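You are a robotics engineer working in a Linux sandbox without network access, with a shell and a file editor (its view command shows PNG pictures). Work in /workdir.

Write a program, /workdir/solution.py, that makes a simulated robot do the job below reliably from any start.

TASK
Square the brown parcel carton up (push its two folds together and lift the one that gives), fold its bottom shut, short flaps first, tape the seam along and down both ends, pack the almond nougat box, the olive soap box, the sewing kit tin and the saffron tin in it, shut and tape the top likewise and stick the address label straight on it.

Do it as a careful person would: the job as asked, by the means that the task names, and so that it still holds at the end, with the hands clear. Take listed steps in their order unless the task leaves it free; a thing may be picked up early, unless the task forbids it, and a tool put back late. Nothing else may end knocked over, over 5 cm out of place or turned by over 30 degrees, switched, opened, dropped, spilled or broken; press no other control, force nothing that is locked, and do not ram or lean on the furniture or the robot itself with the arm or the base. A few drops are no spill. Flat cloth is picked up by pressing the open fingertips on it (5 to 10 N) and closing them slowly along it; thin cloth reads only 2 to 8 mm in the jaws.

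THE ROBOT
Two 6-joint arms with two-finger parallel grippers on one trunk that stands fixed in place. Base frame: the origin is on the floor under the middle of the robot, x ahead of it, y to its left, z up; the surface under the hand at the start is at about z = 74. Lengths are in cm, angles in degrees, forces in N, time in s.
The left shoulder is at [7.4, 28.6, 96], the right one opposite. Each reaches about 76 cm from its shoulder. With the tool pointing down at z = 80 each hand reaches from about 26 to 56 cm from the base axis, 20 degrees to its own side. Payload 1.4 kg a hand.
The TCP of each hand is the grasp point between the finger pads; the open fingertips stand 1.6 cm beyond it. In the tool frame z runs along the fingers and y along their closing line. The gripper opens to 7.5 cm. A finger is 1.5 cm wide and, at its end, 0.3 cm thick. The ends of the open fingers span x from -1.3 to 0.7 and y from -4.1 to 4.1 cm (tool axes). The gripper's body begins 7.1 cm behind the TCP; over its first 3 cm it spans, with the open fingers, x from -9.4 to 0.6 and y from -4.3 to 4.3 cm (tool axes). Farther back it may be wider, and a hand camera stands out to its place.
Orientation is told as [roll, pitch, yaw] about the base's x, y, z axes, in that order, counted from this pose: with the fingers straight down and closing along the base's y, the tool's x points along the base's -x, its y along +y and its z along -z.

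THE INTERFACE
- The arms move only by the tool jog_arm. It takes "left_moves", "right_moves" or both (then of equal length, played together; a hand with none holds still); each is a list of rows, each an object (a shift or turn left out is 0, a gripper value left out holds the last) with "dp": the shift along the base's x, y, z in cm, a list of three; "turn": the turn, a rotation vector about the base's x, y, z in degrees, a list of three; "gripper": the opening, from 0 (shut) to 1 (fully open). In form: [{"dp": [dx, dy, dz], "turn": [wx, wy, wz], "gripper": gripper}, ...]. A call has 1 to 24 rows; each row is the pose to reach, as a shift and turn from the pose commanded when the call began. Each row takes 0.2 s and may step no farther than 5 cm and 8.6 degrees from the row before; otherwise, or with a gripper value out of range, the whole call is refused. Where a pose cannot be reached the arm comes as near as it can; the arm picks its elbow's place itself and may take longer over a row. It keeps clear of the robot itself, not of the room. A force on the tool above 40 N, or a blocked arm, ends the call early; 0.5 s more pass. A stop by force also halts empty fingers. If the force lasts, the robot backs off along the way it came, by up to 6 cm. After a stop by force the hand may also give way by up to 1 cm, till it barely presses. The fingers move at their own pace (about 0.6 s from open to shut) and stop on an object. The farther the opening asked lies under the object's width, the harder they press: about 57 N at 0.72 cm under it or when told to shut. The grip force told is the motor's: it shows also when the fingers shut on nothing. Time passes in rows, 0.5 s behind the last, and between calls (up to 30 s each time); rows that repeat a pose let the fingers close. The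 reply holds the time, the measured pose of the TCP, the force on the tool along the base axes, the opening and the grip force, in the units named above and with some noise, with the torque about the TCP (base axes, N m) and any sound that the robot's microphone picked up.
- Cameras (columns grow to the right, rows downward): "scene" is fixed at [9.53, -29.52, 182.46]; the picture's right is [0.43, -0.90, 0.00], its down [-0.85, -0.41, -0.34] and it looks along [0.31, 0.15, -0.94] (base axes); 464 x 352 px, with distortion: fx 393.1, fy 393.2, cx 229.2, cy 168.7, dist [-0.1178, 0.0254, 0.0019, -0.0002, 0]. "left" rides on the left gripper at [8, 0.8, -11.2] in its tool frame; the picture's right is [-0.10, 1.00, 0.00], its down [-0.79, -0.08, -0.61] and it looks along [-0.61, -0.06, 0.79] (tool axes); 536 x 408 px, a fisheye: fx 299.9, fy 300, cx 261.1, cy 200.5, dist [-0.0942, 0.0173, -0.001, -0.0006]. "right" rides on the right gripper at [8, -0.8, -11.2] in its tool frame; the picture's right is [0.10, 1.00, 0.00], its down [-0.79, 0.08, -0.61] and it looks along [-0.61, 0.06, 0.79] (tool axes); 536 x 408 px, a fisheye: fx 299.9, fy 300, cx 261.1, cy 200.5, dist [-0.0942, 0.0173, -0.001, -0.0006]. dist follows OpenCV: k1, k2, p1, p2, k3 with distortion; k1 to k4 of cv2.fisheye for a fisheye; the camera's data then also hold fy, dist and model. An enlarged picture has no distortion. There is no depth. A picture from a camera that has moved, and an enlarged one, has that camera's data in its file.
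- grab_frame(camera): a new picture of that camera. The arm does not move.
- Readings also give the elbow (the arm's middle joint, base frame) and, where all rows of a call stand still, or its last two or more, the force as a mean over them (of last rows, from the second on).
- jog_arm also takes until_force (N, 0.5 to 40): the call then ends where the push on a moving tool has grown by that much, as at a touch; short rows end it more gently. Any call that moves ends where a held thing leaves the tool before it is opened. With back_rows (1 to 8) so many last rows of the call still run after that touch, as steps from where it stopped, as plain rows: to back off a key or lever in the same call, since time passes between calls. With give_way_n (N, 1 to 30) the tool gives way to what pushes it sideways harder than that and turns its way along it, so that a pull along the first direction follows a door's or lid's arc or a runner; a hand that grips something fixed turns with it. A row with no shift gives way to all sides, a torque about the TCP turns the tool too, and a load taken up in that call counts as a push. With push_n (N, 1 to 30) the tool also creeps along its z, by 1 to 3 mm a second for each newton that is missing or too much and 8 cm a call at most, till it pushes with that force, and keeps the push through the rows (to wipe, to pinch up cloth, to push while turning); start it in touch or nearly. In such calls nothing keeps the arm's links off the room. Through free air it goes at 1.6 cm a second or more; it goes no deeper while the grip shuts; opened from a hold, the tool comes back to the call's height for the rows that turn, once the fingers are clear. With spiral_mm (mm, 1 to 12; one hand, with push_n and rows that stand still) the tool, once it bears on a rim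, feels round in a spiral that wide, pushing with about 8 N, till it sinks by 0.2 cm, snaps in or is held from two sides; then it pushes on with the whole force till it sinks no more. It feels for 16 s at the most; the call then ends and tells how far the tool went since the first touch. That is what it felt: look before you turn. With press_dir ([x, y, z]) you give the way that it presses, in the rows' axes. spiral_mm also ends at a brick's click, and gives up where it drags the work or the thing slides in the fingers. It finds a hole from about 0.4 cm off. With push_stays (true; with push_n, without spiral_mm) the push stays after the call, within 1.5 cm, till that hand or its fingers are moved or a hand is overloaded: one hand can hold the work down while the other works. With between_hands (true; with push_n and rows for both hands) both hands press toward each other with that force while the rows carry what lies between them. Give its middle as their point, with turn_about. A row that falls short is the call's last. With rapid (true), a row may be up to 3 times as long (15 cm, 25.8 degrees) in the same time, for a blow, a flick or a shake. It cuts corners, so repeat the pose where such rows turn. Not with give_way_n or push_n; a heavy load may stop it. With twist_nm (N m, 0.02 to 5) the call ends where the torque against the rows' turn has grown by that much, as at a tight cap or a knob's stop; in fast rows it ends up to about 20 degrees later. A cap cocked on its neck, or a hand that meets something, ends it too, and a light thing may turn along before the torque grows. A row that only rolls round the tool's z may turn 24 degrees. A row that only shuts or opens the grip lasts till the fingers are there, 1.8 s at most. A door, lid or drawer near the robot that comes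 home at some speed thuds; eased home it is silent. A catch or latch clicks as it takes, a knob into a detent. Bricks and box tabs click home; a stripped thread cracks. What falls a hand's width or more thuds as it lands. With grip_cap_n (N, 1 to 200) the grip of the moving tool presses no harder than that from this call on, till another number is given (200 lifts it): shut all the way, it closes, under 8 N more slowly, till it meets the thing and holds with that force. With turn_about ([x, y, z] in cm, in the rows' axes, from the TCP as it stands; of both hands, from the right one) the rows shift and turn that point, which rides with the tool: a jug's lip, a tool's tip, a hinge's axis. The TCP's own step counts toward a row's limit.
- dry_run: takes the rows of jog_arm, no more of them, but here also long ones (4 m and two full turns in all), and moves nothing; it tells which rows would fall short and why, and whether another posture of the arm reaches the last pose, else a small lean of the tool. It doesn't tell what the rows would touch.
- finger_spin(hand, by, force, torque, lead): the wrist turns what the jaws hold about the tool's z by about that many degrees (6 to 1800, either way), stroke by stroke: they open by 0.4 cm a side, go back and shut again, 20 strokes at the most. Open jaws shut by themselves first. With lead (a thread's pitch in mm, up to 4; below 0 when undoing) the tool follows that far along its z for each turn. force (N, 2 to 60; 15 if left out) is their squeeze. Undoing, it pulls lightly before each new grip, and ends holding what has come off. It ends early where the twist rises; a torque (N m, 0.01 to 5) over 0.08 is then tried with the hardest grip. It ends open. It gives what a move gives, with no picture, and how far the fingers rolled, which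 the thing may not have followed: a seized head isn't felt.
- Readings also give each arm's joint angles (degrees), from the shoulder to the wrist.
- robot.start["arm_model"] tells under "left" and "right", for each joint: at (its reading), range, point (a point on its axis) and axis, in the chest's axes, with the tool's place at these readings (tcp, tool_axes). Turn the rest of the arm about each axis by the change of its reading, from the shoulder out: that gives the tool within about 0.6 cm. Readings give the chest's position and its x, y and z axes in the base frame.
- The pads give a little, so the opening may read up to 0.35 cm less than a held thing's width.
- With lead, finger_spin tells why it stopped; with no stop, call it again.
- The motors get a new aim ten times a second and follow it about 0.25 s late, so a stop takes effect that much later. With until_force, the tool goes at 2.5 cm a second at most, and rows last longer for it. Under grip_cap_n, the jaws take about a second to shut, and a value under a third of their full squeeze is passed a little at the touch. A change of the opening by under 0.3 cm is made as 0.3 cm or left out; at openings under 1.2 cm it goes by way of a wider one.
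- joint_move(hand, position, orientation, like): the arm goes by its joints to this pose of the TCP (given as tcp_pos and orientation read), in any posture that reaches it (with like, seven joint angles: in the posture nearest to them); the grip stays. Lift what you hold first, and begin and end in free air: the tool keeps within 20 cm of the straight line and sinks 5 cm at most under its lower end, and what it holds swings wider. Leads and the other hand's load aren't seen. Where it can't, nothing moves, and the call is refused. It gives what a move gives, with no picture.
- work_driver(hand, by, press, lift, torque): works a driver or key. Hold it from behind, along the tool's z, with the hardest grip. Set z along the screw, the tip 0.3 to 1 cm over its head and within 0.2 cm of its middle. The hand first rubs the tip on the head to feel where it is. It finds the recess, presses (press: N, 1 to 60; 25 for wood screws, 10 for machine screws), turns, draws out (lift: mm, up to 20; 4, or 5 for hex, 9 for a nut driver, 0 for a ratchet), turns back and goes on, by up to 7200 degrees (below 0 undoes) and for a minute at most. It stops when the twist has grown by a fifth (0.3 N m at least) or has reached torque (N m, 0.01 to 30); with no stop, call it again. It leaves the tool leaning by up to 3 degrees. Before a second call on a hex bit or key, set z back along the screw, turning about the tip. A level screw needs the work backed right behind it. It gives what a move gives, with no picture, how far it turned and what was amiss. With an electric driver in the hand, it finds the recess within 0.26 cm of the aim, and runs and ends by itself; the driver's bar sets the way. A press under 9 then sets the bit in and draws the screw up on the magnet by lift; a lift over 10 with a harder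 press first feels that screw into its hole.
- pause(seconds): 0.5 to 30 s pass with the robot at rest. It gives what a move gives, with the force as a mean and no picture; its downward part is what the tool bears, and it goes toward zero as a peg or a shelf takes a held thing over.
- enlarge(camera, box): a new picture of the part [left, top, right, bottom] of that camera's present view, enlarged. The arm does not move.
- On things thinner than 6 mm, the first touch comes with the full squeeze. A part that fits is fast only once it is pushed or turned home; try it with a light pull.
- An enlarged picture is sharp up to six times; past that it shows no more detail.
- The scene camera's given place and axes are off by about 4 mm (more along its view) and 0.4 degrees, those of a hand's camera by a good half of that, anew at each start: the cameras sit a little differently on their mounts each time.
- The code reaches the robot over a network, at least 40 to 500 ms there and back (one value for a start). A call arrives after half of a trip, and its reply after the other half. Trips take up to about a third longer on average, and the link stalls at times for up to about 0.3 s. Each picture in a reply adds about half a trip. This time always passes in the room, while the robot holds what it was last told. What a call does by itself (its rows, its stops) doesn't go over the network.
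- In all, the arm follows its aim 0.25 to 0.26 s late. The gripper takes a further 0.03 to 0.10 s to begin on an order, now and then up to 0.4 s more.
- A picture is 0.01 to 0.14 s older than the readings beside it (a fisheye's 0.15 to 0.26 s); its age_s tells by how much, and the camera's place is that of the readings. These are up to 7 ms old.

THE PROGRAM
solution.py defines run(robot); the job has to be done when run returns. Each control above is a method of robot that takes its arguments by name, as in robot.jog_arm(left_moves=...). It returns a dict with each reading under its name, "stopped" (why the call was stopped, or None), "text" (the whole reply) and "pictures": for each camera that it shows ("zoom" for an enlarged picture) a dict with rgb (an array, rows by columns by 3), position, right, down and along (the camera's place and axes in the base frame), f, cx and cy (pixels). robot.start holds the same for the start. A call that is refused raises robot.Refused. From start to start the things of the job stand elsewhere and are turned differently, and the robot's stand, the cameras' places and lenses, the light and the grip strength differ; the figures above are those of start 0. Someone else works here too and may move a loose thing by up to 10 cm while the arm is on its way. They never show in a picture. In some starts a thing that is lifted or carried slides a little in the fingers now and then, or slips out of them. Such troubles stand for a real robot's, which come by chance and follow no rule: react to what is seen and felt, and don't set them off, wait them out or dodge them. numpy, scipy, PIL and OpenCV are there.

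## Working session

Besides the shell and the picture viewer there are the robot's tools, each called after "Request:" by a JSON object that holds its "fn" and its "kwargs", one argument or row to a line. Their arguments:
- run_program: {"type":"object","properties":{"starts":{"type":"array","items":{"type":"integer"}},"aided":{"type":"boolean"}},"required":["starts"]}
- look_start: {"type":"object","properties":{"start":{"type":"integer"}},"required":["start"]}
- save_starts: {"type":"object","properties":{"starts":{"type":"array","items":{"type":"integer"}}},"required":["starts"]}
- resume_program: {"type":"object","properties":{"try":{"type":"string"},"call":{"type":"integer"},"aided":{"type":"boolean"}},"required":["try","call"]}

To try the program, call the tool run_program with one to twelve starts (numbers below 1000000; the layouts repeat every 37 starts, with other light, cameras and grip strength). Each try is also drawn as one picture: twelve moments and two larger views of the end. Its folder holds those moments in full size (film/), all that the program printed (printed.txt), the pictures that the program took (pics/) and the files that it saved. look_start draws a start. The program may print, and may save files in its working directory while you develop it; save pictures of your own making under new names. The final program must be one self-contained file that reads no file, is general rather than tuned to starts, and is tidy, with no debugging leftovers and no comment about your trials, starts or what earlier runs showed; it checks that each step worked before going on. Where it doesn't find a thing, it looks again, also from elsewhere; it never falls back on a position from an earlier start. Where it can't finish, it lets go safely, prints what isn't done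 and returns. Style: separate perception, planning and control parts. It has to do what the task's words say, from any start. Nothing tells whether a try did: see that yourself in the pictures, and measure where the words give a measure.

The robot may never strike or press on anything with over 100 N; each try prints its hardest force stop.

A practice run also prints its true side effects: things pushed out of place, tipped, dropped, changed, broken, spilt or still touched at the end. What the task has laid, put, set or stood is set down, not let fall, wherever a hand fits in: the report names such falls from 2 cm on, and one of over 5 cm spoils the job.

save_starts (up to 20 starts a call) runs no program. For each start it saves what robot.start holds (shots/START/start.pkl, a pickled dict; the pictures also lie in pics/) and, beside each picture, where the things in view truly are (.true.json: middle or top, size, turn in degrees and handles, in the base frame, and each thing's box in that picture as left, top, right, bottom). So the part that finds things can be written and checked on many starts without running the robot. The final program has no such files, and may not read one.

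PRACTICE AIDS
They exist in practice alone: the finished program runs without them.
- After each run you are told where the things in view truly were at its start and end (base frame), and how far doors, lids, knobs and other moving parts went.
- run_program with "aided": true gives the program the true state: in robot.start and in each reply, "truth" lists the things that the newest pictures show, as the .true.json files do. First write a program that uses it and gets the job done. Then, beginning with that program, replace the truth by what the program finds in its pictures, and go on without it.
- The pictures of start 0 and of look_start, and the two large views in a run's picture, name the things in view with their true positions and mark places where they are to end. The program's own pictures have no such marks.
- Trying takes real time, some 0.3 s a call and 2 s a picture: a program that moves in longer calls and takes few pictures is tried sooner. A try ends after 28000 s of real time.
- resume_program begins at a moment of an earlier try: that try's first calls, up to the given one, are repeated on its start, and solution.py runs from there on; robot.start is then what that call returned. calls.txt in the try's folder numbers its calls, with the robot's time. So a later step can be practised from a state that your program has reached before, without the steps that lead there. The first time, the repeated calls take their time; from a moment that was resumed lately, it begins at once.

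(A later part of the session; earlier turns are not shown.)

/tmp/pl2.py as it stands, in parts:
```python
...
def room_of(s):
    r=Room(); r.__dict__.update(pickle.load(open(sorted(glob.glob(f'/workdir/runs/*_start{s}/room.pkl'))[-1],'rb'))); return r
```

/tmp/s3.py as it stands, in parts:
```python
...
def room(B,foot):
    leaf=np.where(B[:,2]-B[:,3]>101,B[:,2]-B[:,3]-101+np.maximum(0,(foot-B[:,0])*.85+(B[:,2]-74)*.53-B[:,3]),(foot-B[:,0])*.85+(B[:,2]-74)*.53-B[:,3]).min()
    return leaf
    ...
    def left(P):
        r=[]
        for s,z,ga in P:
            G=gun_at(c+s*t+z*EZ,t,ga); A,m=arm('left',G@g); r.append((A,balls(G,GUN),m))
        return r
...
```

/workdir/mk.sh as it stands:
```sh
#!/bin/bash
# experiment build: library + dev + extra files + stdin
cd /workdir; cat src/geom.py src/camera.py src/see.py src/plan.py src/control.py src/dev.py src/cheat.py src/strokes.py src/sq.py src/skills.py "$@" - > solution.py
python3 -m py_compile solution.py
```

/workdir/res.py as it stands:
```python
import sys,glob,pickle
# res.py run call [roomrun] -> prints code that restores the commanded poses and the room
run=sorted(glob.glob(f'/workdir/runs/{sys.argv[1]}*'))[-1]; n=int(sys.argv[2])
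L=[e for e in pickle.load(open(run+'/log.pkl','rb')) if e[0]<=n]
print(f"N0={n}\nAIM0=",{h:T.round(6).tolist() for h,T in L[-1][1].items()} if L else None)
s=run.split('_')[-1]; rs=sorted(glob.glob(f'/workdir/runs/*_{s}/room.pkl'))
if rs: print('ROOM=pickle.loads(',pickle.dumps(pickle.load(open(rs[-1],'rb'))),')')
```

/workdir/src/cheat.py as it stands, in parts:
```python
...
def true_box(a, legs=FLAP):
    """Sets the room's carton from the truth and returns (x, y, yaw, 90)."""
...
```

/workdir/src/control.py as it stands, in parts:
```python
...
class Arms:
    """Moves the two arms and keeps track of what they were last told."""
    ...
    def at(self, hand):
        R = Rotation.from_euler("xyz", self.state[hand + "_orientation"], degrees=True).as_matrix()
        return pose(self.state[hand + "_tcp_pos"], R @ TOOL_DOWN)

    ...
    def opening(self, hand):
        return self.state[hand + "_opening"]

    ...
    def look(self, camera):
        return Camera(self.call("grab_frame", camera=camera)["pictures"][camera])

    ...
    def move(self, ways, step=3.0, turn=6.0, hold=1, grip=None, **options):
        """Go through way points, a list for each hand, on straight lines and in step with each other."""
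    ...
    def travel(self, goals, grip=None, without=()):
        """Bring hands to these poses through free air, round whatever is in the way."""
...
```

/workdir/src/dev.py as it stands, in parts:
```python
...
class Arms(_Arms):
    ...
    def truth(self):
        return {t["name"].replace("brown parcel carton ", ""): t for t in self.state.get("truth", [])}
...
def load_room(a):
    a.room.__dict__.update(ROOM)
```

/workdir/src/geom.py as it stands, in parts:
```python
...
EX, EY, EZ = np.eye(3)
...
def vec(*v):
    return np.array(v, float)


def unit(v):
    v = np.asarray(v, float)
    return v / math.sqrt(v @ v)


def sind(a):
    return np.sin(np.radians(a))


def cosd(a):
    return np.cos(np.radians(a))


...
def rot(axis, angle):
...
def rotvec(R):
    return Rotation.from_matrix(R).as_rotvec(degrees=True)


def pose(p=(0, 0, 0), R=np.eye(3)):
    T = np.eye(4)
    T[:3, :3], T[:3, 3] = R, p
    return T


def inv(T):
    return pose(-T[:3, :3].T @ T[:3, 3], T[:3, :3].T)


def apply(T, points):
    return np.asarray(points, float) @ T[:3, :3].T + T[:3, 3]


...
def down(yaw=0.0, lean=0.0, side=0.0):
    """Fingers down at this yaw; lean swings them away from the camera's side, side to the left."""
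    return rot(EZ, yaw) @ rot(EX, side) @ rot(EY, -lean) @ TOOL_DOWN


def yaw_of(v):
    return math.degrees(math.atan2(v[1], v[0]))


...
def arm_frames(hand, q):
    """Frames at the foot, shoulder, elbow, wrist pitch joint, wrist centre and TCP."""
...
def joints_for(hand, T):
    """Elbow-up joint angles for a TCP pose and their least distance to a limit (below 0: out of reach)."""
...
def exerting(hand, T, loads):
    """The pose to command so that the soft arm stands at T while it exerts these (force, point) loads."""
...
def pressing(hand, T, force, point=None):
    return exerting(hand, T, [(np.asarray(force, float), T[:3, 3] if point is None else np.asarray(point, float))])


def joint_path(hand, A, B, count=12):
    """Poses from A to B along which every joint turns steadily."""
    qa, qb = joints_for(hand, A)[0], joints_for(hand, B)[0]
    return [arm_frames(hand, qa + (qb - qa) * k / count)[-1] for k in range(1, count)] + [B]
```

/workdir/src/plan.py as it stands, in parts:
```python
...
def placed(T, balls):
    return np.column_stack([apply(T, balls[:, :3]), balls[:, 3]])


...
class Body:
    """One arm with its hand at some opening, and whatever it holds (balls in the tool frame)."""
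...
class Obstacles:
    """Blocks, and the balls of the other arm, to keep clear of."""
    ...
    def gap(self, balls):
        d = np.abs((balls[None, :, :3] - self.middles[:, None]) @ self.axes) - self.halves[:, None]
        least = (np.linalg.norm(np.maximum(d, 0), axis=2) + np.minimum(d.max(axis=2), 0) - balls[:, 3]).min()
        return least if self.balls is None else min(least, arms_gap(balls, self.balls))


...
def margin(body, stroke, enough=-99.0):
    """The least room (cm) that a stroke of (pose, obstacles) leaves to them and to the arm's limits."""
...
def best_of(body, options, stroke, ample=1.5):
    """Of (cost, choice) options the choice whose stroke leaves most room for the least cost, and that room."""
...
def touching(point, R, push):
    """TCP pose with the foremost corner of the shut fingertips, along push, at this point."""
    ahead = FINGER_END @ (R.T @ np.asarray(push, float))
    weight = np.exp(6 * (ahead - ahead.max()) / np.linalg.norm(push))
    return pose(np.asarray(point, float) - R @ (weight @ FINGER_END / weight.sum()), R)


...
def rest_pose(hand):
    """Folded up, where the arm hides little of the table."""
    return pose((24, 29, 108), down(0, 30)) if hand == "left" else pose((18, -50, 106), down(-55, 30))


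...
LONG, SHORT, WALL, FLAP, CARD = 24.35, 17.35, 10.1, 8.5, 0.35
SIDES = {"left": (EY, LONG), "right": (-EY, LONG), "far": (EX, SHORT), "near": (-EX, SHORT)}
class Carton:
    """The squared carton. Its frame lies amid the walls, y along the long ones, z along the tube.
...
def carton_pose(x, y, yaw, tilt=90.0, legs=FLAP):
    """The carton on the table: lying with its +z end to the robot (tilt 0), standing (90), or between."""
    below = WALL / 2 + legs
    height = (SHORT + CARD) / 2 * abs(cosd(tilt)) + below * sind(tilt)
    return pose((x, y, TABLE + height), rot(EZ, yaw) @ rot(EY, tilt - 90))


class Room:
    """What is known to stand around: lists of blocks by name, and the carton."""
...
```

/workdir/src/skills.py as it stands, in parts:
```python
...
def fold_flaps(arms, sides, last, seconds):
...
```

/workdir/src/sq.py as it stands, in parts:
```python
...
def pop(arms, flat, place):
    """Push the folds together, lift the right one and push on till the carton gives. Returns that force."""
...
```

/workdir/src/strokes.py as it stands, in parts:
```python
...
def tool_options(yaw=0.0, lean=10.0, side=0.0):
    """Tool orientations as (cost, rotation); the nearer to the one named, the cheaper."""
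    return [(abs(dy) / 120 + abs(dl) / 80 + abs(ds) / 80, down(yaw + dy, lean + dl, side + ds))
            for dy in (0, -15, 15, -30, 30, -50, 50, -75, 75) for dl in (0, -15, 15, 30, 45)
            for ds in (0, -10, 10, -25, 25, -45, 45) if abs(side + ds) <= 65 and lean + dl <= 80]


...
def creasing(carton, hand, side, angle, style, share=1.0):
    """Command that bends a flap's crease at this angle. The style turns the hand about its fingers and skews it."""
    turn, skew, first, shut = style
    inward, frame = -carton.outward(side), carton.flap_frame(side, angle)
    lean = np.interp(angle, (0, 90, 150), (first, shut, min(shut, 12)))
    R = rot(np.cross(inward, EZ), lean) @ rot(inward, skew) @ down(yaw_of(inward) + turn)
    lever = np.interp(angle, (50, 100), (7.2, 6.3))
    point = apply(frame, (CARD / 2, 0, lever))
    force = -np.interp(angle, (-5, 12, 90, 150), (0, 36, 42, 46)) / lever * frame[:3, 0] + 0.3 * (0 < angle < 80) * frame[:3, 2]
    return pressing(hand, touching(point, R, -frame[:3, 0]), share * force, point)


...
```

```bash
cd /workdir; for r in 057 063 064 070 078; do echo "=== $r"; awk '/^def run/{p=1} p' runs/${r}_start7/solution.py | cut -c1-220; done; echo; head -c 2500 runs/063_start7/printed.txt | cut -c1-200
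```

```text
=== 057
def run(robot):
    a=begin(robot)
    g=vec(39.4,24.8,76.9)
    jgo(a,pose(g+12*EZ,down(0,0)),None,grip={'left':6},grip_cap_n=200)
    a.move(left=pose(g,down(0,0)),hold=2); a.show('at',['left'])
    a.grip('left',0,hold=5,grip_cap_n=10); print(a.state['left_opening'],a.state['left_gripper_force'])
    def G(z,lean,x=39.4): return pressing('left',pose((x,24.8,z),down(0,lean)),vec(0,0,np.interp(z,(90,100),(2,4))))
    def r(t): a.look('scene'); a.show(t,['left']); gtruth(a)
    a.move(left=[G(82,0),G(90,5)],step=1.5,hold=1); r('90')
    a.move(left=[G(97,10),G(103,20)],step=1.5,hold=1); r('103')
    a.move(left=[G(106,50)],step=1.5,turn=4,hold=3); r('50'); a.look('left')
    a.move(left=[G(108,85)],step=1.5,turn=4,hold=3); r('85'); a.look('left')
    a.grip('left',0,hold=3,grip_cap_n=200); r('clamped')
=== 063
def run(robot):
    a=begin(robot); g=g57
    def st(tag):
        a.look('scene'); 
        try: G=gun_true(a); print('  true roller',np.round(apply(G,ROLLER),1),np.round(G[:3,0],2),a.truth()['inside']['top'])
        except KeyError: pass
        grep(a,tag,g)
    cmd=lambda r,ga,F=(0,0,0): gcmd(gun_at2(r,ga),F,g)
    for ga,F in ((-50,4),(-70,5),(-70,8)):
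        a.move(left=cmd((40.3,14,87),ga),hold=0)
        a.move(left=cmd((40.3,10.25,87),ga,(0,-F,0)),step=1,hold=3); st('wall')
        a.move(left=cmd((40.3,10.25,89.5),ga,(0,-F,0)),step=.7,hold=1); st('up')
        a.move(left=cmd((40.3,13.5,90),ga),step=1,hold=1); a.zoom_at((40,11,89),9)
=== 064
def run(robot):
    a=begin(robot); g=g57
    def st(tag):
        a.look('scene'); 
        try: G=gun_true(a); print('  true roller',np.round(apply(G,ROLLER),1),np.round(G[:3,0],2),a.truth()['inside']['top'])
        except KeyError: pass
        grep(a,tag,g); angles(a)
    cmd=lambda r,ga,F=(0,0,0): gcmd(gun_at2(r,ga),F,g)
    a.move(left=[cmd((40.3,12,93),-45),cmd((40.3,10,96),-40)],step=1.5,hold=2); st('over'); a.zoom_at((40,9,92),10)
    a.move(left=[cmd((40.3,0,95.3),-30)],step=1.5,hold=2); st('air'); a.zoom_at((40,5,93),12); hzoom(a,'right',(40.5,0,94),8)
    a.move(left=[cmd((40.3,-1,94.15),-25,(0,0,-5))],step=1,hold=2); st('down'); a.zoom_at((40,5,93),12)
    a.move(right=[hold(-10,3),hold(-24,8)],hold=2); st('right off'); a.zoom_at((40,0,93),16)
=== 070
def run(robot):
    a=begin(robot); g=g57
    c=vec(40.4,.3,92.9); t=heading(-125); n=heading(-35)
    def st(tag):
        print(tag,'HEARD',a.state.pop('heard',''))
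        a.look('scene'); 
        try: G=gun_true(a); r=apply(G,ROLLER)-c; print('  true roller s,n,z',np.round([r@t,r@n,r[2]],1),'gamma',round(-math.degrees(math.asin(G[:3,0]@t))),a.truth()['right wall']['centre'],a.state['left_ft_force'])
        except KeyError: pass
    def cmd(s,z,ga,Ft=0,Fz=0): return gcmd(gun_at(c+(s+.5)*t+z*EZ,t,ga),Ft*t+Fz*EZ,g)
    jgo(a,None,pose((38,-36,92),down(50,50)))
    a.move(left=[cmd(-8,6,-20),cmd(6,4,10)],hold=0); st('above')
    a.move(left=[cmd(6,1.25,10,0,-4),cmd(11.5,1.25,20,0,-4)],step=1,hold=2); st('top')
    a.move(left=[cmd(12.35+1.25*sind(u),1.25*cosd(u),20+u/3.5,0,-3*cosd(u)) for u in (0,30,60,90)],step=.7,hold=2); st('corner'); a.zoom_at(c+12*t,10)
    a.move(left=[cmd(12.6,-2,48),cmd(11,-5,48)],step=.7,hold=2); st('wall'); a.zoom_at(c+12*t,10); hzoom(a,'right',c+12*t-3*EZ,10)
    a.move(left=[cmd(14,-5,48)],step=.7,hold=2); st('off'); a.zoom_at(c+12*t,10); hzoom(a,'right',c+12*t-3*EZ,10)
=== 078
def run(robot):
    a=begin(robot); g=g57
    G0=pose((49.4,26.5,76.9))
    Gt=lambda t,up=0,back=0: shifted(turn_about(apply(G0,(15.3,0,-2.9)),EY,t)@G0,(-back,0,up))
    def r(t): a.look('scene'); a.show(t,['left']); gtruth(a)
    T=gcmd(Gt(75,5,8),g=g)
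    jgo(a,shifted(T,(0,0,5)),turn=5,step=3); a.move(left=T,hold=2)
    a.move(left=gcmd(Gt(62,0,2),F=(0,0,-4),g=g),step=1.5,turn=4,hold=2); r('touch')
    def cmd(t,lean,F=1.5):
        p=apply(Gt(t,0,2),g[:3,3])
        return pressing('left',pose(p,down(0,lean)),vec(0,0,-F))
    a.move(left=[cmd(t,l) for t,l in((55,92),(48,80))],step=1.5,turn=4,hold=1,grip={'left':0},grip_cap_n=18); r('48')
    a.move(left=[cmd(t,l) for t,l in((42,55),(35,30))],step=1.5,turn=4,hold=1); r('35')
    a.move(left=[cmd(t,l,0) for t,l in((28,10),(20,0))],step=1.5,turn=4,hold=1); r('20')
    a.move(left=[cmd(t,0,0) for t in(10,5,0)],step=1.5,hold=2); r('0'); a.look('left')
    if a.truth().get('red tape gun',{}).get('tilt',0)>30: return
    a.grip('left',6,hold=2); a.move(left=shifted(a.aim['left'],(0,0,15)),hold=1); r('off')

  true roller [40.3 10.3 88.4] [-0.01 -0.8  -0.59] [40.4, -3.1, 92.1]
[131] wall roller [39.5  9.5 87.9] X [-0.02 -0.79 -0.62] F [0.8, 4.5, -3.8] M [0.74, 0.03, -0.1] 2.19 
  true roller [40.2 10.3 90.3] [-0.01 -0.8  -0.59] [40.4, -3.1, 92.1]
[133] up roller [39.6  9.6 89.7] X [-0.02 -0.78 -0.62] F [1.1, 3.1, -4.9] M [0.89, -0.05, 0.03] 2.19 
  true roller [39.7 10.3 88.2] [-0.02 -0.96 -0.29] [40.4, -3.1, 92.1]
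[139] wall roller [38.6  9.2 87.7] X [-0.04 -0.95 -0.32] F [-0.6, 4.7, -5.0] M [0.63, -0.03, -0.11] 2.19 
  true roller [39.9 10.3 90.3] [-0.02 -0.96 -0.28] [40.4, -3.1, 92.1]
[141] up roller [38.9  9.2 89.9] X [-0.04 -0.95 -0.31] F [-0.8, 3.5, -5.5] M [0.74, -0.08, -0.03] 2.19 
  true roller [39.3 10.3 88.7] [-0.03 -0.96 -0.26] [40.4, -3.1, 92.1]
[146] wall roller [38.   9.1 88.1] X [-0.06 -0.95 -0.3 ] F [-0.4, 7.1, -2.3] M [0.69, 0.03, -0.26] 2.19 
  true roller [40.  10.3 90.9] [-0.01 -0.96 -0.26] [40.4, -3.1, 92.1]
[148] up roller [38.7  9.1 90.2] X [-0.04 -0.95 -0.31] F [-0.4, 6.8, -6.4] M [0.88, -0.04, -0.03] 2.19 
```

View /workdir/start0/pics/000_scene.png

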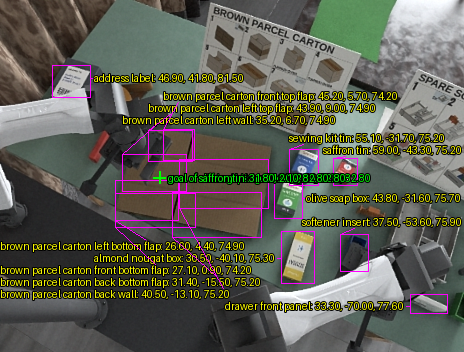

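```bash
cd /workdir; cat /tmp/pl2.py | cut -c1-200; python3 - <<'E'
import re
s=open('src/strokes.py').read()
s=s.replace("""    force = -np.interp(angle, (-5, 12, 90, 150), (0, 36, 42, 46)) / lever * frame[:3, 0] + 0.3 * (0 < angle < 80) * frame[:3, 2]""",
"""    torque = np.interp(angle, (-5, 12, 90, 150), (0, 2.1, 2.45, 2.5)) * (LONG + SHORT - SIDES[side][1])
    force = -torque / lever * frame[:3, 0] + 0.3 * (0 < angle < 80) * frame[:3, 2]""")
open('src/strokes.py','w').write(s)
E
cat > src/tape.py <<'E'


# --------------------------------------------------------------------------------------
# Taping. The gun's frame has x from the handle to the roller and z along the roller
# --------------------------------------------------------------------------------------

ROLLER, ROLLER_RADIUS, ROLL, GUN_WEIGHT = vec(14.1, -5.1, 0), 1.25, vec(3.7, 0.9, 0), 4.0
GUN_BODY = np.array([(x, -1.7, 0, 1.6) for x in (-14, -11, -8, -5)] + [(9.5, -4, 0, 2.9)]
                    + [(3.7 + 3.4 * cosd(a), 0.9 + 3.4 * sind(a), z, 2.0) for a in range(0, 360, 45) for z in (-0.9, 0.9)])
TOP, END = WALL / 2 + CARD, (LONG + CARD) / 2
UPRIGHT_GRIP = pose((-9.8, -1.7, -0.4), rot(EY, 5))


def seam_station(carton, along, drop=0.0, face=0.0, tilt=0.0, off=0.0):
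    """Gun pose with the roller on the seam's line, and the way in which it presses there.

    The tape runs along the carton's -y; face is -90 on the first wall, 0 on top, 90 on the last wall."""
    ahead = -carton.T[:3, 1]
    normal = cosd(face) * EZ + sind(face) * ahead
    centre = apply(carton.T, (0, -along, TOP - drop)) + (ROLLER_RADIUS + off) * normal
    x, y = -cosd(tilt) * EZ - sind(tilt) * ahead, -cosd(tilt) * ahead + sind(tilt) * EZ
    return pose(centre, np.column_stack([x, y, np.cross(x, y)])) @ pose(-ROLLER), -normal


def rolling(carton, grip, along, drop, face, tilt, force, off=0.0):
    """Command for the left hand, which holds the gun with this grip, to press the roller on the seam's line."""
    gun, push = seam_station(carton, along, drop, face, tilt, off)
    return exerting("left", gun @ grip, [(GUN_WEIGHT * EZ, apply(gun, (2, 0, 0))), (force * push, apply(gun, ROLLER))])


FIRST_LEG = [(-END, 4.5, -90, -52, 0, 4), (-END, 4.5, -90, -52, 4), (-END, 0, -90, -50, 4), (-END, 0, -45, -42, 4.5),
             (-END, 0, 0, -32, 5), (-8, 0, 0, -25, 5.5), (-3, 0, 0, -20, 5.5)]
LAST_LEG = [(-3, 0, 0, -20, 5.5), (4, 0, 0, -5, 5.5), (END, 0, 0, 20, 5), (END, 0, 45, 36, 4.5), (END, 0, 90, 46, 4), (END, 4.5, 90, 46, 4),
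            (END, 4.5, 90, 40, 0, 3)]


def seam_hold(carton, along, style, force=0.0, off=0.0):
    """Command for the open right hand to press both long flaps down."""
    turn, lean = style
    R = rot(carton.T[:3, 0], lean) @ down(carton.yaw + 90 + turn)
    point = apply(carton.T, (0, -along, TOP + off))
    return pressing("right", touching(point, R, -EZ), -force * EZ, point)


def edge_hold(carton, along, R, force=0.0, off=0.0):
    """Command for the shut right hand to hold the carton down beside the tape."""
    point = apply(carton.T, (SHORT / 2 - 2, -along, TOP + off))
    return pressing("right", touching(point, R, -EZ), -force * EZ, point)


def plan_taping(room, carton, grip):
    """How the right hand holds the shut carton for the two legs of the tape, and the room that is left."""
    gun = Body("left", 2.2, placed(inv(grip), GUN_BODY), tips=False)
    blocks, free = room.blocks(("carton",)) + carton.blocks(), Obstacles(room.blocks(("carton",)))
    legs = [[rolling(carton, grip, *station) for station in leg] for leg in (FIRST_LEG, LAST_LEG)]
    stands = [[seam_station(carton, *station[:4])[0] @ grip for station in leg] for leg in (FIRST_LEG, LAST_LEG)]
    spare = margin(gun, [(T, free) for leg in legs + stands for T in leg])
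    around = [Obstacles(room.blocks(("carton",)), np.vstack([gun.at(T) for T in a + b])) for a, b in zip(legs, stands)]
    options = [(abs(along - 3) / 8 + abs(lean - 30) / 80 + abs(turn) / 400, (along, (turn, lean)))
               for along in (1, 3, 5, 7) for lean in (0, 15, 30, 45) for turn in (0, 180)]
    seam, first = best_of(Body("right", 7.5), options, lambda c: [
        (seam_hold(carton, *c, force, off), around[0]) for force, off in ((0, 8), (0, 0), (12, 0))])
    options = [(cost + abs(along) / 12, (along, R)) for along in (0, -4, 4, 7) for cost, R in tool_options(20, 20, 35)]
    edge, last = best_of(Body("right"), options, lambda c: [
        (edge_hold(carton, *c, force, off), around[1]) for force, off in ((0, 3), (0, 0), (12, 0))])
    return seam, edge, (spare, first, last)
E
sed -i 's#src/skills.py "\$@"#src/skills.py src/tape.py "$@"#' mk.sh; cat mk.sh | tail -2
```

```text
import pickle,json,glob,sys
for f in ('geom','camera','see','plan','control','dev','cheat','strokes','sq','skills'): exec(open(f'/workdir/src/{f}.py').read())
def room_of(s):
    r=Room(); r.__dict__.update(pickle.load(open(sorted(glob.glob(f'/workdir/runs/*_start{s}/room.pkl'))[-1],'rb'))); return r
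cd /workdir; cat src/geom.py src/camera.py src/see.py src/plan.py src/control.py src/dev.py src/cheat.py src/strokes.py src/sq.py src/skills.py src/tape.py "$@" - > solution.py
python3 -m py_compile solution.py
```

```bash
cd /workdir; sed -i "s/'sq','skills')/'sq','skills','tape')/" /tmp/pl2.py; cat > /tmp/t2.py <<'E'
exec(open('/tmp/pl2.py').read())
import time
r=room_of(7)
for k in ('gun',): r.things.pop(k)
for kappa in (5,-15,20):
  grip=pose((-9.8,-1.7,-.4),rot(EY,kappa))
  for legs in (8.5,.35):
    for x,y in ((38,0),(44,0),(40,8),(40,-8)):
        s=''
        for yaw in (-20,-30,-40,-50,-60):
            c=Carton(carton_pose(x,y,yaw,90,legs),90,0 if legs>1 else 90)
            se,ed,sp=plan_taping(r,c,grip); s+=f' |{yaw}:'+','.join(f'{v:4.1f}' for v in sp)
        print(kappa,legs,x,y,s)
E
time python3 /tmp/t2.py
```

```text
5 8.5 38 0  |-20: 1.3, 2.3,-4.6 |-30:-0.1, 2.5,-3.7 |-40:-2.2, 2.5,-0.6 |-50:-3.9, 2.6, 2.1 |-60:-5.6, 2.5, 3.1
5 8.5 44 0  |-20: 0.5, 1.9,-5.0 |-30: 2.9, 2.1,-4.6 |-40: 1.5, 2.3,-1.0 |-50:-1.6, 2.3, 1.7 |-60:-10.6, 2.3, 3.1
5 8.5 40 8  |-20:-3.8, 2.0,-3.5 |-30:-3.2, 2.1, 0.1 |-40:-1.2, 2.2, 1.5 |-50:-2.7, 2.2, 1.5 |-60:-6.9, 2.0, 3.0
5 8.5 40 -8  |-20:-9.7, 2.4,-4.8 |-30:-2.1, 2.5,-4.7 |-40:-0.7, 2.6,-5.1 |-50:-2.2, 2.7,-2.5 |-60:-4.3, 2.7, 1.5
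5 0.35 38 0  |-20: 1.3, 3.0,-4.8 |-30:-0.2, 3.2,-4.3 |-40:-2.2, 3.3,-1.0 |-50:-4.0, 3.3, 1.2 |-60:-5.7, 3.3, 3.1
5 0.35 44 0  |-20: 2.6, 2.6,-5.2 |-30: 2.6, 2.9,-3.5 |-40: 1.5, 3.1,-1.6 |-50:-0.5, 3.2, 1.4 |-60:-9.6, 3.1, 3.1
5 0.35 40 8  |-20:-3.9, 2.8,-2.8 |-30:-3.3, 3.0,-0.4 |-40:-1.3, 3.1, 1.8 |-50:-2.7, 3.0, 2.5 |-60:-5.6, 2.9, 3.1
5 0.35 40 -8  |-20:-6.0, 2.8,-5.4 |-30: 0.2, 3.1,-4.8 |-40:-0.7, 3.4,-4.7 |-50:-2.1, 3.5,-2.8 |-60:-3.2, 3.5, 0.3
-15 8.5 38 0  |-20: 0.0, 2.3,-4.3 |-30: 0.4, 2.5,-2.8 |-40:-1.0, 2.5, 0.3 |-50:-2.4, 2.6, 2.1 |-60:-2.9, 2.5, 3.1
-15 8.5 44 0  |-20: 1.5, 1.9,-4.5 |-30: 3.5, 2.1,-3.7 |-40: 2.7, 2.3,-1.0 |-50: 2.3, 2.3, 1.8 |-60:-3.0, 2.3, 3.1
-15 8.5 40 8  |-20:-1.4, 2.0,-3.1 |-30: 0.3, 2.1,-0.1 |-40: 0.6, 2.2, 1.5 |-50:-0.5, 2.2, 1.5 |-60:-0.3, 2.0, 3.1
-15 8.5 40 -8  |-20:-0.7, 2.4,-5.2 |-30: 1.1, 2.5,-4.2 |-40: 0.2, 2.6,-4.3 |-50:-0.6, 2.7,-0.8 |-60:-0.9, 2.7, 1.5
-15 0.35 38 0  |-20:-5.8, 3.0,-4.3 |-30:-2.7, 3.2,-2.6 |-40:-1.0, 3.3, 0.1 |-50:-2.4, 3.3, 1.3 |-60:-2.9, 3.3, 3.1
-15 0.35 44 0  |-20:-3.0, 2.6,-4.0 |-30:-0.1, 2.9,-3.1 |-40: 2.6, 3.1, 0.9 |-50: 0.9, 3.2, 1.5 |-60:-3.3, 3.1, 3.1
-15 0.35 40 8  |-20:-3.5, 2.8,-2.4 |-30:-1.3, 3.0, 0.8 |-40:-0.1, 3.1, 1.6 |-50:-1.5, 3.0, 2.2 |-60:-3.0, 2.9, 3.1
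-15 0.35 40 -8  |-20:-5.6, 2.8,-5.0 |-30:-2.3, 3.1,-4.3 |-40: 0.2, 3.4,-3.9 |-50:-0.6, 3.5,-1.1 |-60:-0.9, 3.5, 0.3
20 8.5 38 0  |-20:-11.7, 2.3,-2.4 |-30:-2.8, 2.5,-3.8 |-40:-2.1, 2.5,-1.3 |-50:-4.1, 2.6, 2.1 |-60:-14.0, 2.5, 3.1
20 8.5 44 0  |-20:-10.8, 1.9,-3.8 |-30:-2.0, 2.1,-4.6 |-40:-1.1, 2.3,-1.0 |-50:-11.7, 2.3, 1.8 |-60:-22.3, 2.7, 3.1
20 8.5 40 8  |-20:-6.0, 2.0,-3.5 |-30:-4.8, 2.1,-1.7 |-40:-2.1, 2.2, 1.5 |-50:-12.5, 2.2, 1.5 |-60:-23.5, 2.3, 3.0
20 8.5 40 -8  |-20:-22.2, 2.4,-2.6 |-30:-12.9, 2.5,-3.9 |-40:-4.1, 2.6,-4.9 |-50:-3.2, 2.7,-2.5 |-60:-13.9, 2.7, 1.5
20 0.35 38 0  |-20:-6.5, 3.0,-4.6 |-30: 0.1, 3.2,-4.8 |-40:-2.1, 3.3,-2.3 |-50:-4.2, 3.3, 1.5 |-60:-11.4, 3.3, 3.1
20 0.35 44 0  |-20:-5.8, 2.6,-5.2 |-30: 2.5, 2.9,-4.1 |-40: 1.3, 3.1,-2.9 |-50:-9.3, 3.2, 1.4 |-60:-20.0, 2.0, 3.1
20 0.35 40 8  |-20:-6.1, 2.8,-3.9 |-30:-4.9, 3.0,-1.7 |-40:-2.3, 3.1, 1.6 |-50:-9.8, 3.0, 1.5 |-60:-20.8, 1.7, 3.1
20 0.35 40 -8  |-20:-17.6, 2.8,-4.3 |-30:-8.1, 3.1,-5.3 |-40:-1.2, 3.4,-5.2 |-50:-2.5, 3.5,-3.6 |-60:-11.6, 3.5, 0.6
real	2m24.717s
user	2m12.259s
sys	0m12.519s
```

```bash
cd /workdir; cat > /tmp/t3.py <<'E'
exec(open('/tmp/pl2.py').read())
r=room_of(7); r.things.pop('gun')
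for kappa,x,y,yaw in ((0,39,0,-47),(-15,39,0,-47),(-15,44,0,-50),(-30,40,2,-47)):
    grip=pose((-9.8,-1.7,-.4),rot(EY,kappa)); print(kappa,x,y,yaw)
    c=Carton(carton_pose(x,y,yaw,90,8.5),90,0); gun=Body("left", 2.2, placed(inv(grip), GUN_BODY), tips=False)
    for st in FIRST_LEG[1:2]+FIRST_LEG[4:5]+LAST_LEG[2:3]+LAST_LEG[4:]:
        for T in (rolling(c,grip,*st),):
            q,sp=joints_for('left',T); B=gun.at(T)
            g={k:round(Obstacles(b).gap(B),1) for k,b in r.things.items()}; k=min(g,key=g.get)
            print('  ',st,np.round(T[:3,3]),np.round(q),round(sp),k,g[k])
E
python3 /tmp/t3.py
```

```text
0 39 0 -47
   (-12.350000000000001, 4.5, -90, -52, 4) [ 62.  22. 102.] [ -8.  43.  88. -41.  29.  58.] 27 trunk 6.8
   (-12.350000000000001, 0, 0, -32, 5) [ 59.  19. 113.] [ -4.  21.  93. -25.  39.  29.] 37 trunk 6.8
   (12.350000000000001, 0, 0, 20, 5) [ 26. -12. 117.] [ 76.  -7. 112. -13. 119. -20.] 59 trunk 5.3
   (12.350000000000001, 0, 90, 46, 4) [ 20. -17. 113.] [ 91.  11. 107. -28. 139. -54.] 39 trunk -1.4
   (12.350000000000001, 4.5, 90, 46, 4) [ 20. -17. 109.] [ 91.  14. 114. -38. 139. -54.] 39 trunk -1.4
   (12.350000000000001, 4.5, 90, 40, 0, 3) [ 17. -20. 111.] [ 93.  13. 110. -38. 136. -43.] 42 trunk -2.4
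-15 39 0 -47
   (-12.350000000000001, 4.5, -90, -52, 4) [ 63.  22. 102.] [ -7.  42. 100. -67.  45.  67.] 21 trunk 6.8
   (-12.350000000000001, 0, 0, -32, 5) [ 59.  19. 113.] [ -3.  21. 107. -56.  49.  41.] 32 trunk 6.8
   (12.350000000000001, 0, 0, 20, 5) [ 26. -12. 117.] [ 74.  -7. 126. -42. 111. -26.] 46 trunk 6.1
   (12.350000000000001, 0, 90, 46, 4) [ 20. -18. 114.] [ 88.   9. 120. -54. 124. -61.] 34 trunk 0.0
   (12.350000000000001, 4.5, 90, 46, 4) [ 20. -18. 109.] [ 88.  15. 125. -64. 124. -61.] 24 trunk 0.1
   (12.350000000000001, 4.5, 90, 40, 0, 3) [ 17. -20. 112.] [ 91.  14. 122. -65. 122. -51.] 23 trunk -1.1
-15 44 0 -50
   (-12.350000000000001, 4.5, -90, -52, 4) [ 69.  20. 103.] [ -5.  55.  75. -55.  44.  68.] 33 trunk 6.8
   (-12.350000000000001, 0, 0, -32, 5) [ 65.  18. 113.] [ -2.  34.  86. -50.  47.  41.] 38 trunk 6.8
   (12.350000000000001, 0, 0, 20, 5) [ 31. -11. 117.] [ 64.  -6. 125. -41.  99. -23.] 47 trunk 6.8
   (12.350000000000001, 0, 90, 46, 4) [ 24. -16. 115.] [ 81.   6. 123. -54. 113. -59.] 34 trunk 3.4
   (12.350000000000001, 4.5, 90, 46, 4) [ 24. -17. 110.] [ 81.  12. 128. -65. 113. -59.] 23 trunk 3.4
   (12.350000000000001, 4.5, 90, 40, 0, 3) [ 21. -18. 112.] [ 83.  11. 125. -65. 112. -49.] 23 trunk 2.3
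-30 40 2 -47
   (-12.350000000000001, 4.5, -90, -52, 4) [ 64.  24. 103.] [ -6.  46. 104. -84.  60.  71.] 4 trunk 6.8
   (-12.350000000000001, 0, 0, -32, 5) [ 60.  21. 113.] [ -3.  27. 112. -79.  59.  48.] 9 trunk 6.8
   (12.350000000000001, 0, 0, 20, 5) [ 27. -10. 117.] [ 68.  -4. 138. -70.  98. -27.] 18 trunk 6.8
   (12.350000000000001, 0, 90, 46, 4) [ 20. -16. 114.] [ 82.   8. 132. -75. 104. -62.] 13 trunk 2.9
   (12.350000000000001, 4.5, 90, 46, 4) [ 20. -16. 110.] [ 82.  17. 136. -87. 104. -62.] 1 trunk 2.8
   (12.350000000000001, 4.5, 90, 40, 0, 3) [ 18. -17. 112.] [ 85.  16. 133. -89. 105. -53.] -1 trunk 1.6
```

```bash
cd /workdir; cat >> src/cheat.py <<'E'
def true_gun(a, look=True):
    if look: a.look('scene')
    t = a.truth()['red tape gun']; c = vec(*t['centre']); m = vec(*t['handles'][0])
    Y = a.at('left')[:3, 1]; d = c - m
    n = unit(np.cross(d, Y)); X = rot(n, -math.degrees(math.atan2(1.7, 9.4))) @ unit(d)
    return pose(c, np.column_stack([X, np.cross(n, X), n]))
def griprep(a, tag=''):
    g = inv(true_gun(a)) @ a.at('left')
    print(f'[{a.n}]', tag, 'grip', np.round(g[:3, 3], 1), 'rv', np.round(rotvec(g[:3, :3]), 1), 'o', a.opening('left'), a.state['left_gripper_force'])
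    return g
E
python3 res.py 101_start7 52 > /tmp/r.py; ./mk.sh /tmp/r.py <<'E'
def run(robot):
    a=Arms(robot,Room()); load_room(a)
    a.room.carton=Carton(carton_pose(39.1,-.5,-46.8)); a.room.carton.upper.update(left=90,right=90)
    fold_flaps(a,dict(left='near',right='far'),100,8); true_box(a)
    G=a.room.gun; p=apply(G,(-7,-1.7,0)); yaw=yaw_of(G[:3,0])
    a.travel({'left':pose(p+8*EZ,down(yaw)),'right':rest_pose('right')},grip={'left':6})
    a.move({'left':[pose(p,down(yaw))]},step=2,hold=2); a.grip('left',0,10,hold=5); print(a.opening('left'))
    def W(z,lean,x): return pressing('left',pose((x,p[1],z),down(yaw,lean)),vec(0,0,np.interp(z,(90,100),(2,4))))
    a.move({'left':[W(82,0,p[0]),W(90,10,p[0]+1),W(97,25,44),W(103,45,45)]},step=1.5,turn=4); griprep(a,45)
    a.move({'left':[W(107,85,46)]},step=1.5,turn=4,hold=2); griprep(a,85)
    a.move({'left':[W(110,112,47)]},step=1.5,turn=4,hold=2); griprep(a,112); print(joints_for('left',a.aim['left']))
    a.grip('left',0,200,hold=3); g=griprep(a,'clamped'); pickle.dump(g,open('g.pkl','wb'))
    q=joints_for('left',a.aim['left'])[0]
    for base in ([88,9,120,-54,124,-61],[88,-5,125,-42,111,-26]):
      for q0 in (85,90,95,100,105,110):
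        T=arm_frames('left',vec(q0,*base[1:]))[-1]; A=a.aim['left']
        rows=[dict(dp=(B[:3,3]-A[:3,3]).tolist(),turn=rotvec(B[:3,:3]@A[:3,:3].T).tolist()) for B in joint_path('left',A,T,6)]
        r=robot.dry_run(left_moves=rows); print(q0,r['text'][:200].replace('\n',' '))
E
```

```text
(no output)
```

Request:
{"fn": "resume_program", "kwargs": {
  "try": "101_start7",
  "call": 52,
  "aided": true
}}

```text
start 7: the program ran to its end; ended at 211 s after 33 calls; force stops 0; side effects: parcel gun is still touched; picture: runs/102_start7/film.png
truly, at the start (base frame, cm): brown parcel carton middle [46.0, 4.5, 74.2], turned -90.0 degrees; almond nougat box middle [60.4, -43.7, 75.3], turned -1.0 degrees; brown parcel carton inside top [41.5, 4.5, 82.8], turned -90.0 degrees; olive soap box middle [39.0, -31.2, 75.7], turned -88.0 degrees; sewing kit tin middle [51.2, -30.5, 75.2], turned -71.0 degrees; saffron tin middle [36.4, -46.7, 75.2], turned -98.0 degrees; address label middle [50.5, 42.5, 81.5], turned -90.0 degrees; drawer front panel middle [38.3, -70.0, 77.6], turned -90.0 degrees; softener insert middle [42.5, -53.6, 75.9], turned -87.0 degrees; label feeder middle [53.1, 42.5, 77.7], turned -90.0 degrees; liquid detergent gate middle [55.0, -54.0, 76.8], turned -85.0 degrees; red tape gun middle [49.4, 26.5, 76.9], turned 0.0 degrees; soap drawer body middle [54.6, -70.0, 76.4], turned -90.0 degrees; bleach insert middle [41.5, -85.9, 75.9], turned -94.0 degrees; brown parcel carton left bottom flap middle [37.0, 8.0, 74.9], turned to 0.0 degrees (shut 90.0, open 0.0); brown parcel carton left wall middle [46.0, 8.0, 74.9], turned to 2.0 degrees (shut 90.0, open 0.0)
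truly, at the end (base frame, cm): brown parcel carton middle [40.4, -0.8, 87.6], turned -140.0 degrees; almond nougat box middle [60.4, -43.7, 75.3], turned -1.0 degrees; brown parcel carton inside top [46.0, -7.4, 92.1], turned -140.0 degrees; olive soap box middle [39.0, -31.2, 75.7], turned -88.0 degrees; sewing kit tin middle [51.2, -30.5, 75.2], turned -71.0 degrees; saffron tin middle [36.4, -46.7, 75.2], turned -98.0 degrees; address label middle [50.5, 42.5, 81.5], turned -90.0 degrees; red tape gun middle [53.8, 26.0, 113.0], turned -5.0 degrees; brown parcel carton front bottom flap middle [40.6, -1.0, 97.0], turned to 2.9 degrees (shut 90.0, open 0.0); brown parcel carton left bottom flap middle [51.8, -2.4, 91.3], turned to 103.1 degrees (shut 90.0, open 0.0); brown parcel carton left wall middle [55.1, 0.2, 87.6], turned to 87.7 degrees (shut 90.0, open 0.0); label feeder middle [53.1, 42.5, 77.7], turned -90.0 degrees; brown parcel carton left top flap middle [55.0, 0.1, 78.7], turned to 1.3 degrees (shut 90.0, open 0.0); brown parcel carton back bottom flap middle [49.5, -12.6, 96.3], turned to 34.3 degrees (shut 90.0, open 0.0); softener insert middle [42.5, -53.6, 75.9], turned -87.0 degrees; brown parcel carton front top flap middle [40.4, -0.7, 78.3], turned to -0.8 degrees (shut 90.0, open 0.0)
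truly, parts that move: brown parcel carton left bottom flap turns from 90 (shut) to 0 (open) degrees: 0 at the start, 0 to 169 on the way, 103.1 at the end; brown parcel carton left wall turns from 90 (shut) to 0 (open) degrees: 2 at the start, 2 to 89.4 on the way, 87.7 at the end; brown parcel carton front bottom flap turns from 90 (shut) to 0 (open) degrees: 0.1 at the start, -0.1 to 13.3 on the way, 2.9 at the end; brown parcel carton left top flap turns from 90 (shut) to 0 (open) degrees: 1.3 at the start, 1.3 to 1.3 on the way, 1.3 at the end; brown parcel carton front top flap turns from 90 (shut) to 0 (open) degrees: 1.2 at the start, -1.1 to 1.2 on the way, -0.8 at the end; brown parcel carton back bottom flap turns from 90 (shut) to 0 (open) degrees: 0.6 at the start, -2.3 to 50 on the way, 34.3 at the end; brown parcel carton right bottom flap turns from 90 (shut) to 0 (open) degrees: -0 at the start, -0 to 172 on the way, 105 at the end; brown parcel carton back wall turns from 90 (shut) to 0 (open) degrees: 90.6 at the start, 90.6 to 92.5 on the way, 92.3 at the end
styles {'left': (0, 0, 35, 35), 'right': (-100, -25, 15, 35)} 1.5
[56]   fb 13@[-7.4  0.9] bb 50@[ 9.9 -0.4] rb 105@[  0.8 -12. ] lb 103@[ 1.7 12.4] rw 88 lw 88 | tips [-6.7  0.1  3.9] [4.7 0.5 5.3] F [-8.  1.  2.] [6. 3. 4.]
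[58]   rb 105@[  9.3 -12.2] fb 3@[1.4 0.8] lb 103@[10.7 12.2] rw 88 bb 35@[18.7 -0.8] lw 88 | tips [-6.4 -0.3 -4.5] [ 4.6 -0.7 -4.1] F [ 0.  1. -0.] [0. 2. 2.]
[61] let go  fb 3@[1.1 0.7] bb 34@[18.4 -0.8] rb 105@[  9.1 -12.2] lb 103@[10.4 12.1] rw 88 lw 88 | tips [-7.2 -0.   9.3] [ 6.8  0.8 10.4] F [ 1. -0. -1.] [-2. -4. -2.]
true box 42.6 -3.9 -51.2
2.2
[67] 45 grip [-8.  -2.   0.4] rv [ -2.6 112.2   1.8] o 2.2 8.8
[69] 85 grip [-7.8 -1.9  1.2] rv [ -3.1 112.5   2.1] o 2.2 8.5
[71] 112 grip [-7.6 -1.8  1.4] rv [ -3.2 112.2   2.1] o 2.2 9.0
(array([ 12.26,  -7.14, 151.67, -84.7 , 101.04,  -4.65]), np.float64(3.2956907829316293))
[73] clamped grip [-7.6 -1.7  1.4] rv [ -3.4 112.3   2.3] o 2.19 51.7
85 every row is in reach
90 every row is in reach
95 every row is in reach
100 left hand would fall short: row 6 (row 6: the arm would meet the robot's body; short by 3.2 cm and 4.0 degrees; no clear posture reaches the last pose from here; it does with the tool turned by [-7.0,
105 left hand would fall short: row 6 (row 6: the arm would meet the robot's body; short by 7.0 cm and 8.0 degrees; no clear posture reaches the last pose from here)
110 left hand would fall short: row 6 (row 6: the arm would meet the robot's body; short by 10.9 cm and 12.0 degrees; no clear posture reaches the last pose from here)
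85 every row is in reach
90 every row is in reach
95 every row is in reach
100 left hand would fall short: row 6 (row 6: the arm would meet the robot's body; short by 1.3 cm and 1.0 degrees; no clear posture reaches the last pose from here; it does with the tool turned by [6.0, 
105 left hand would fall short: row 6 (row 6: the arm would meet the robot's body; short by 4.6 cm and 6.0 degrees; no clear posture reaches the last pose from here)
110 left hand would fall short: row 6 (row 6: the arm would meet the robot's body; short by 8.4 cm and 10.0 degrees; no clear posture reaches the last pose from here; it does with the tool turned by [11.0
```

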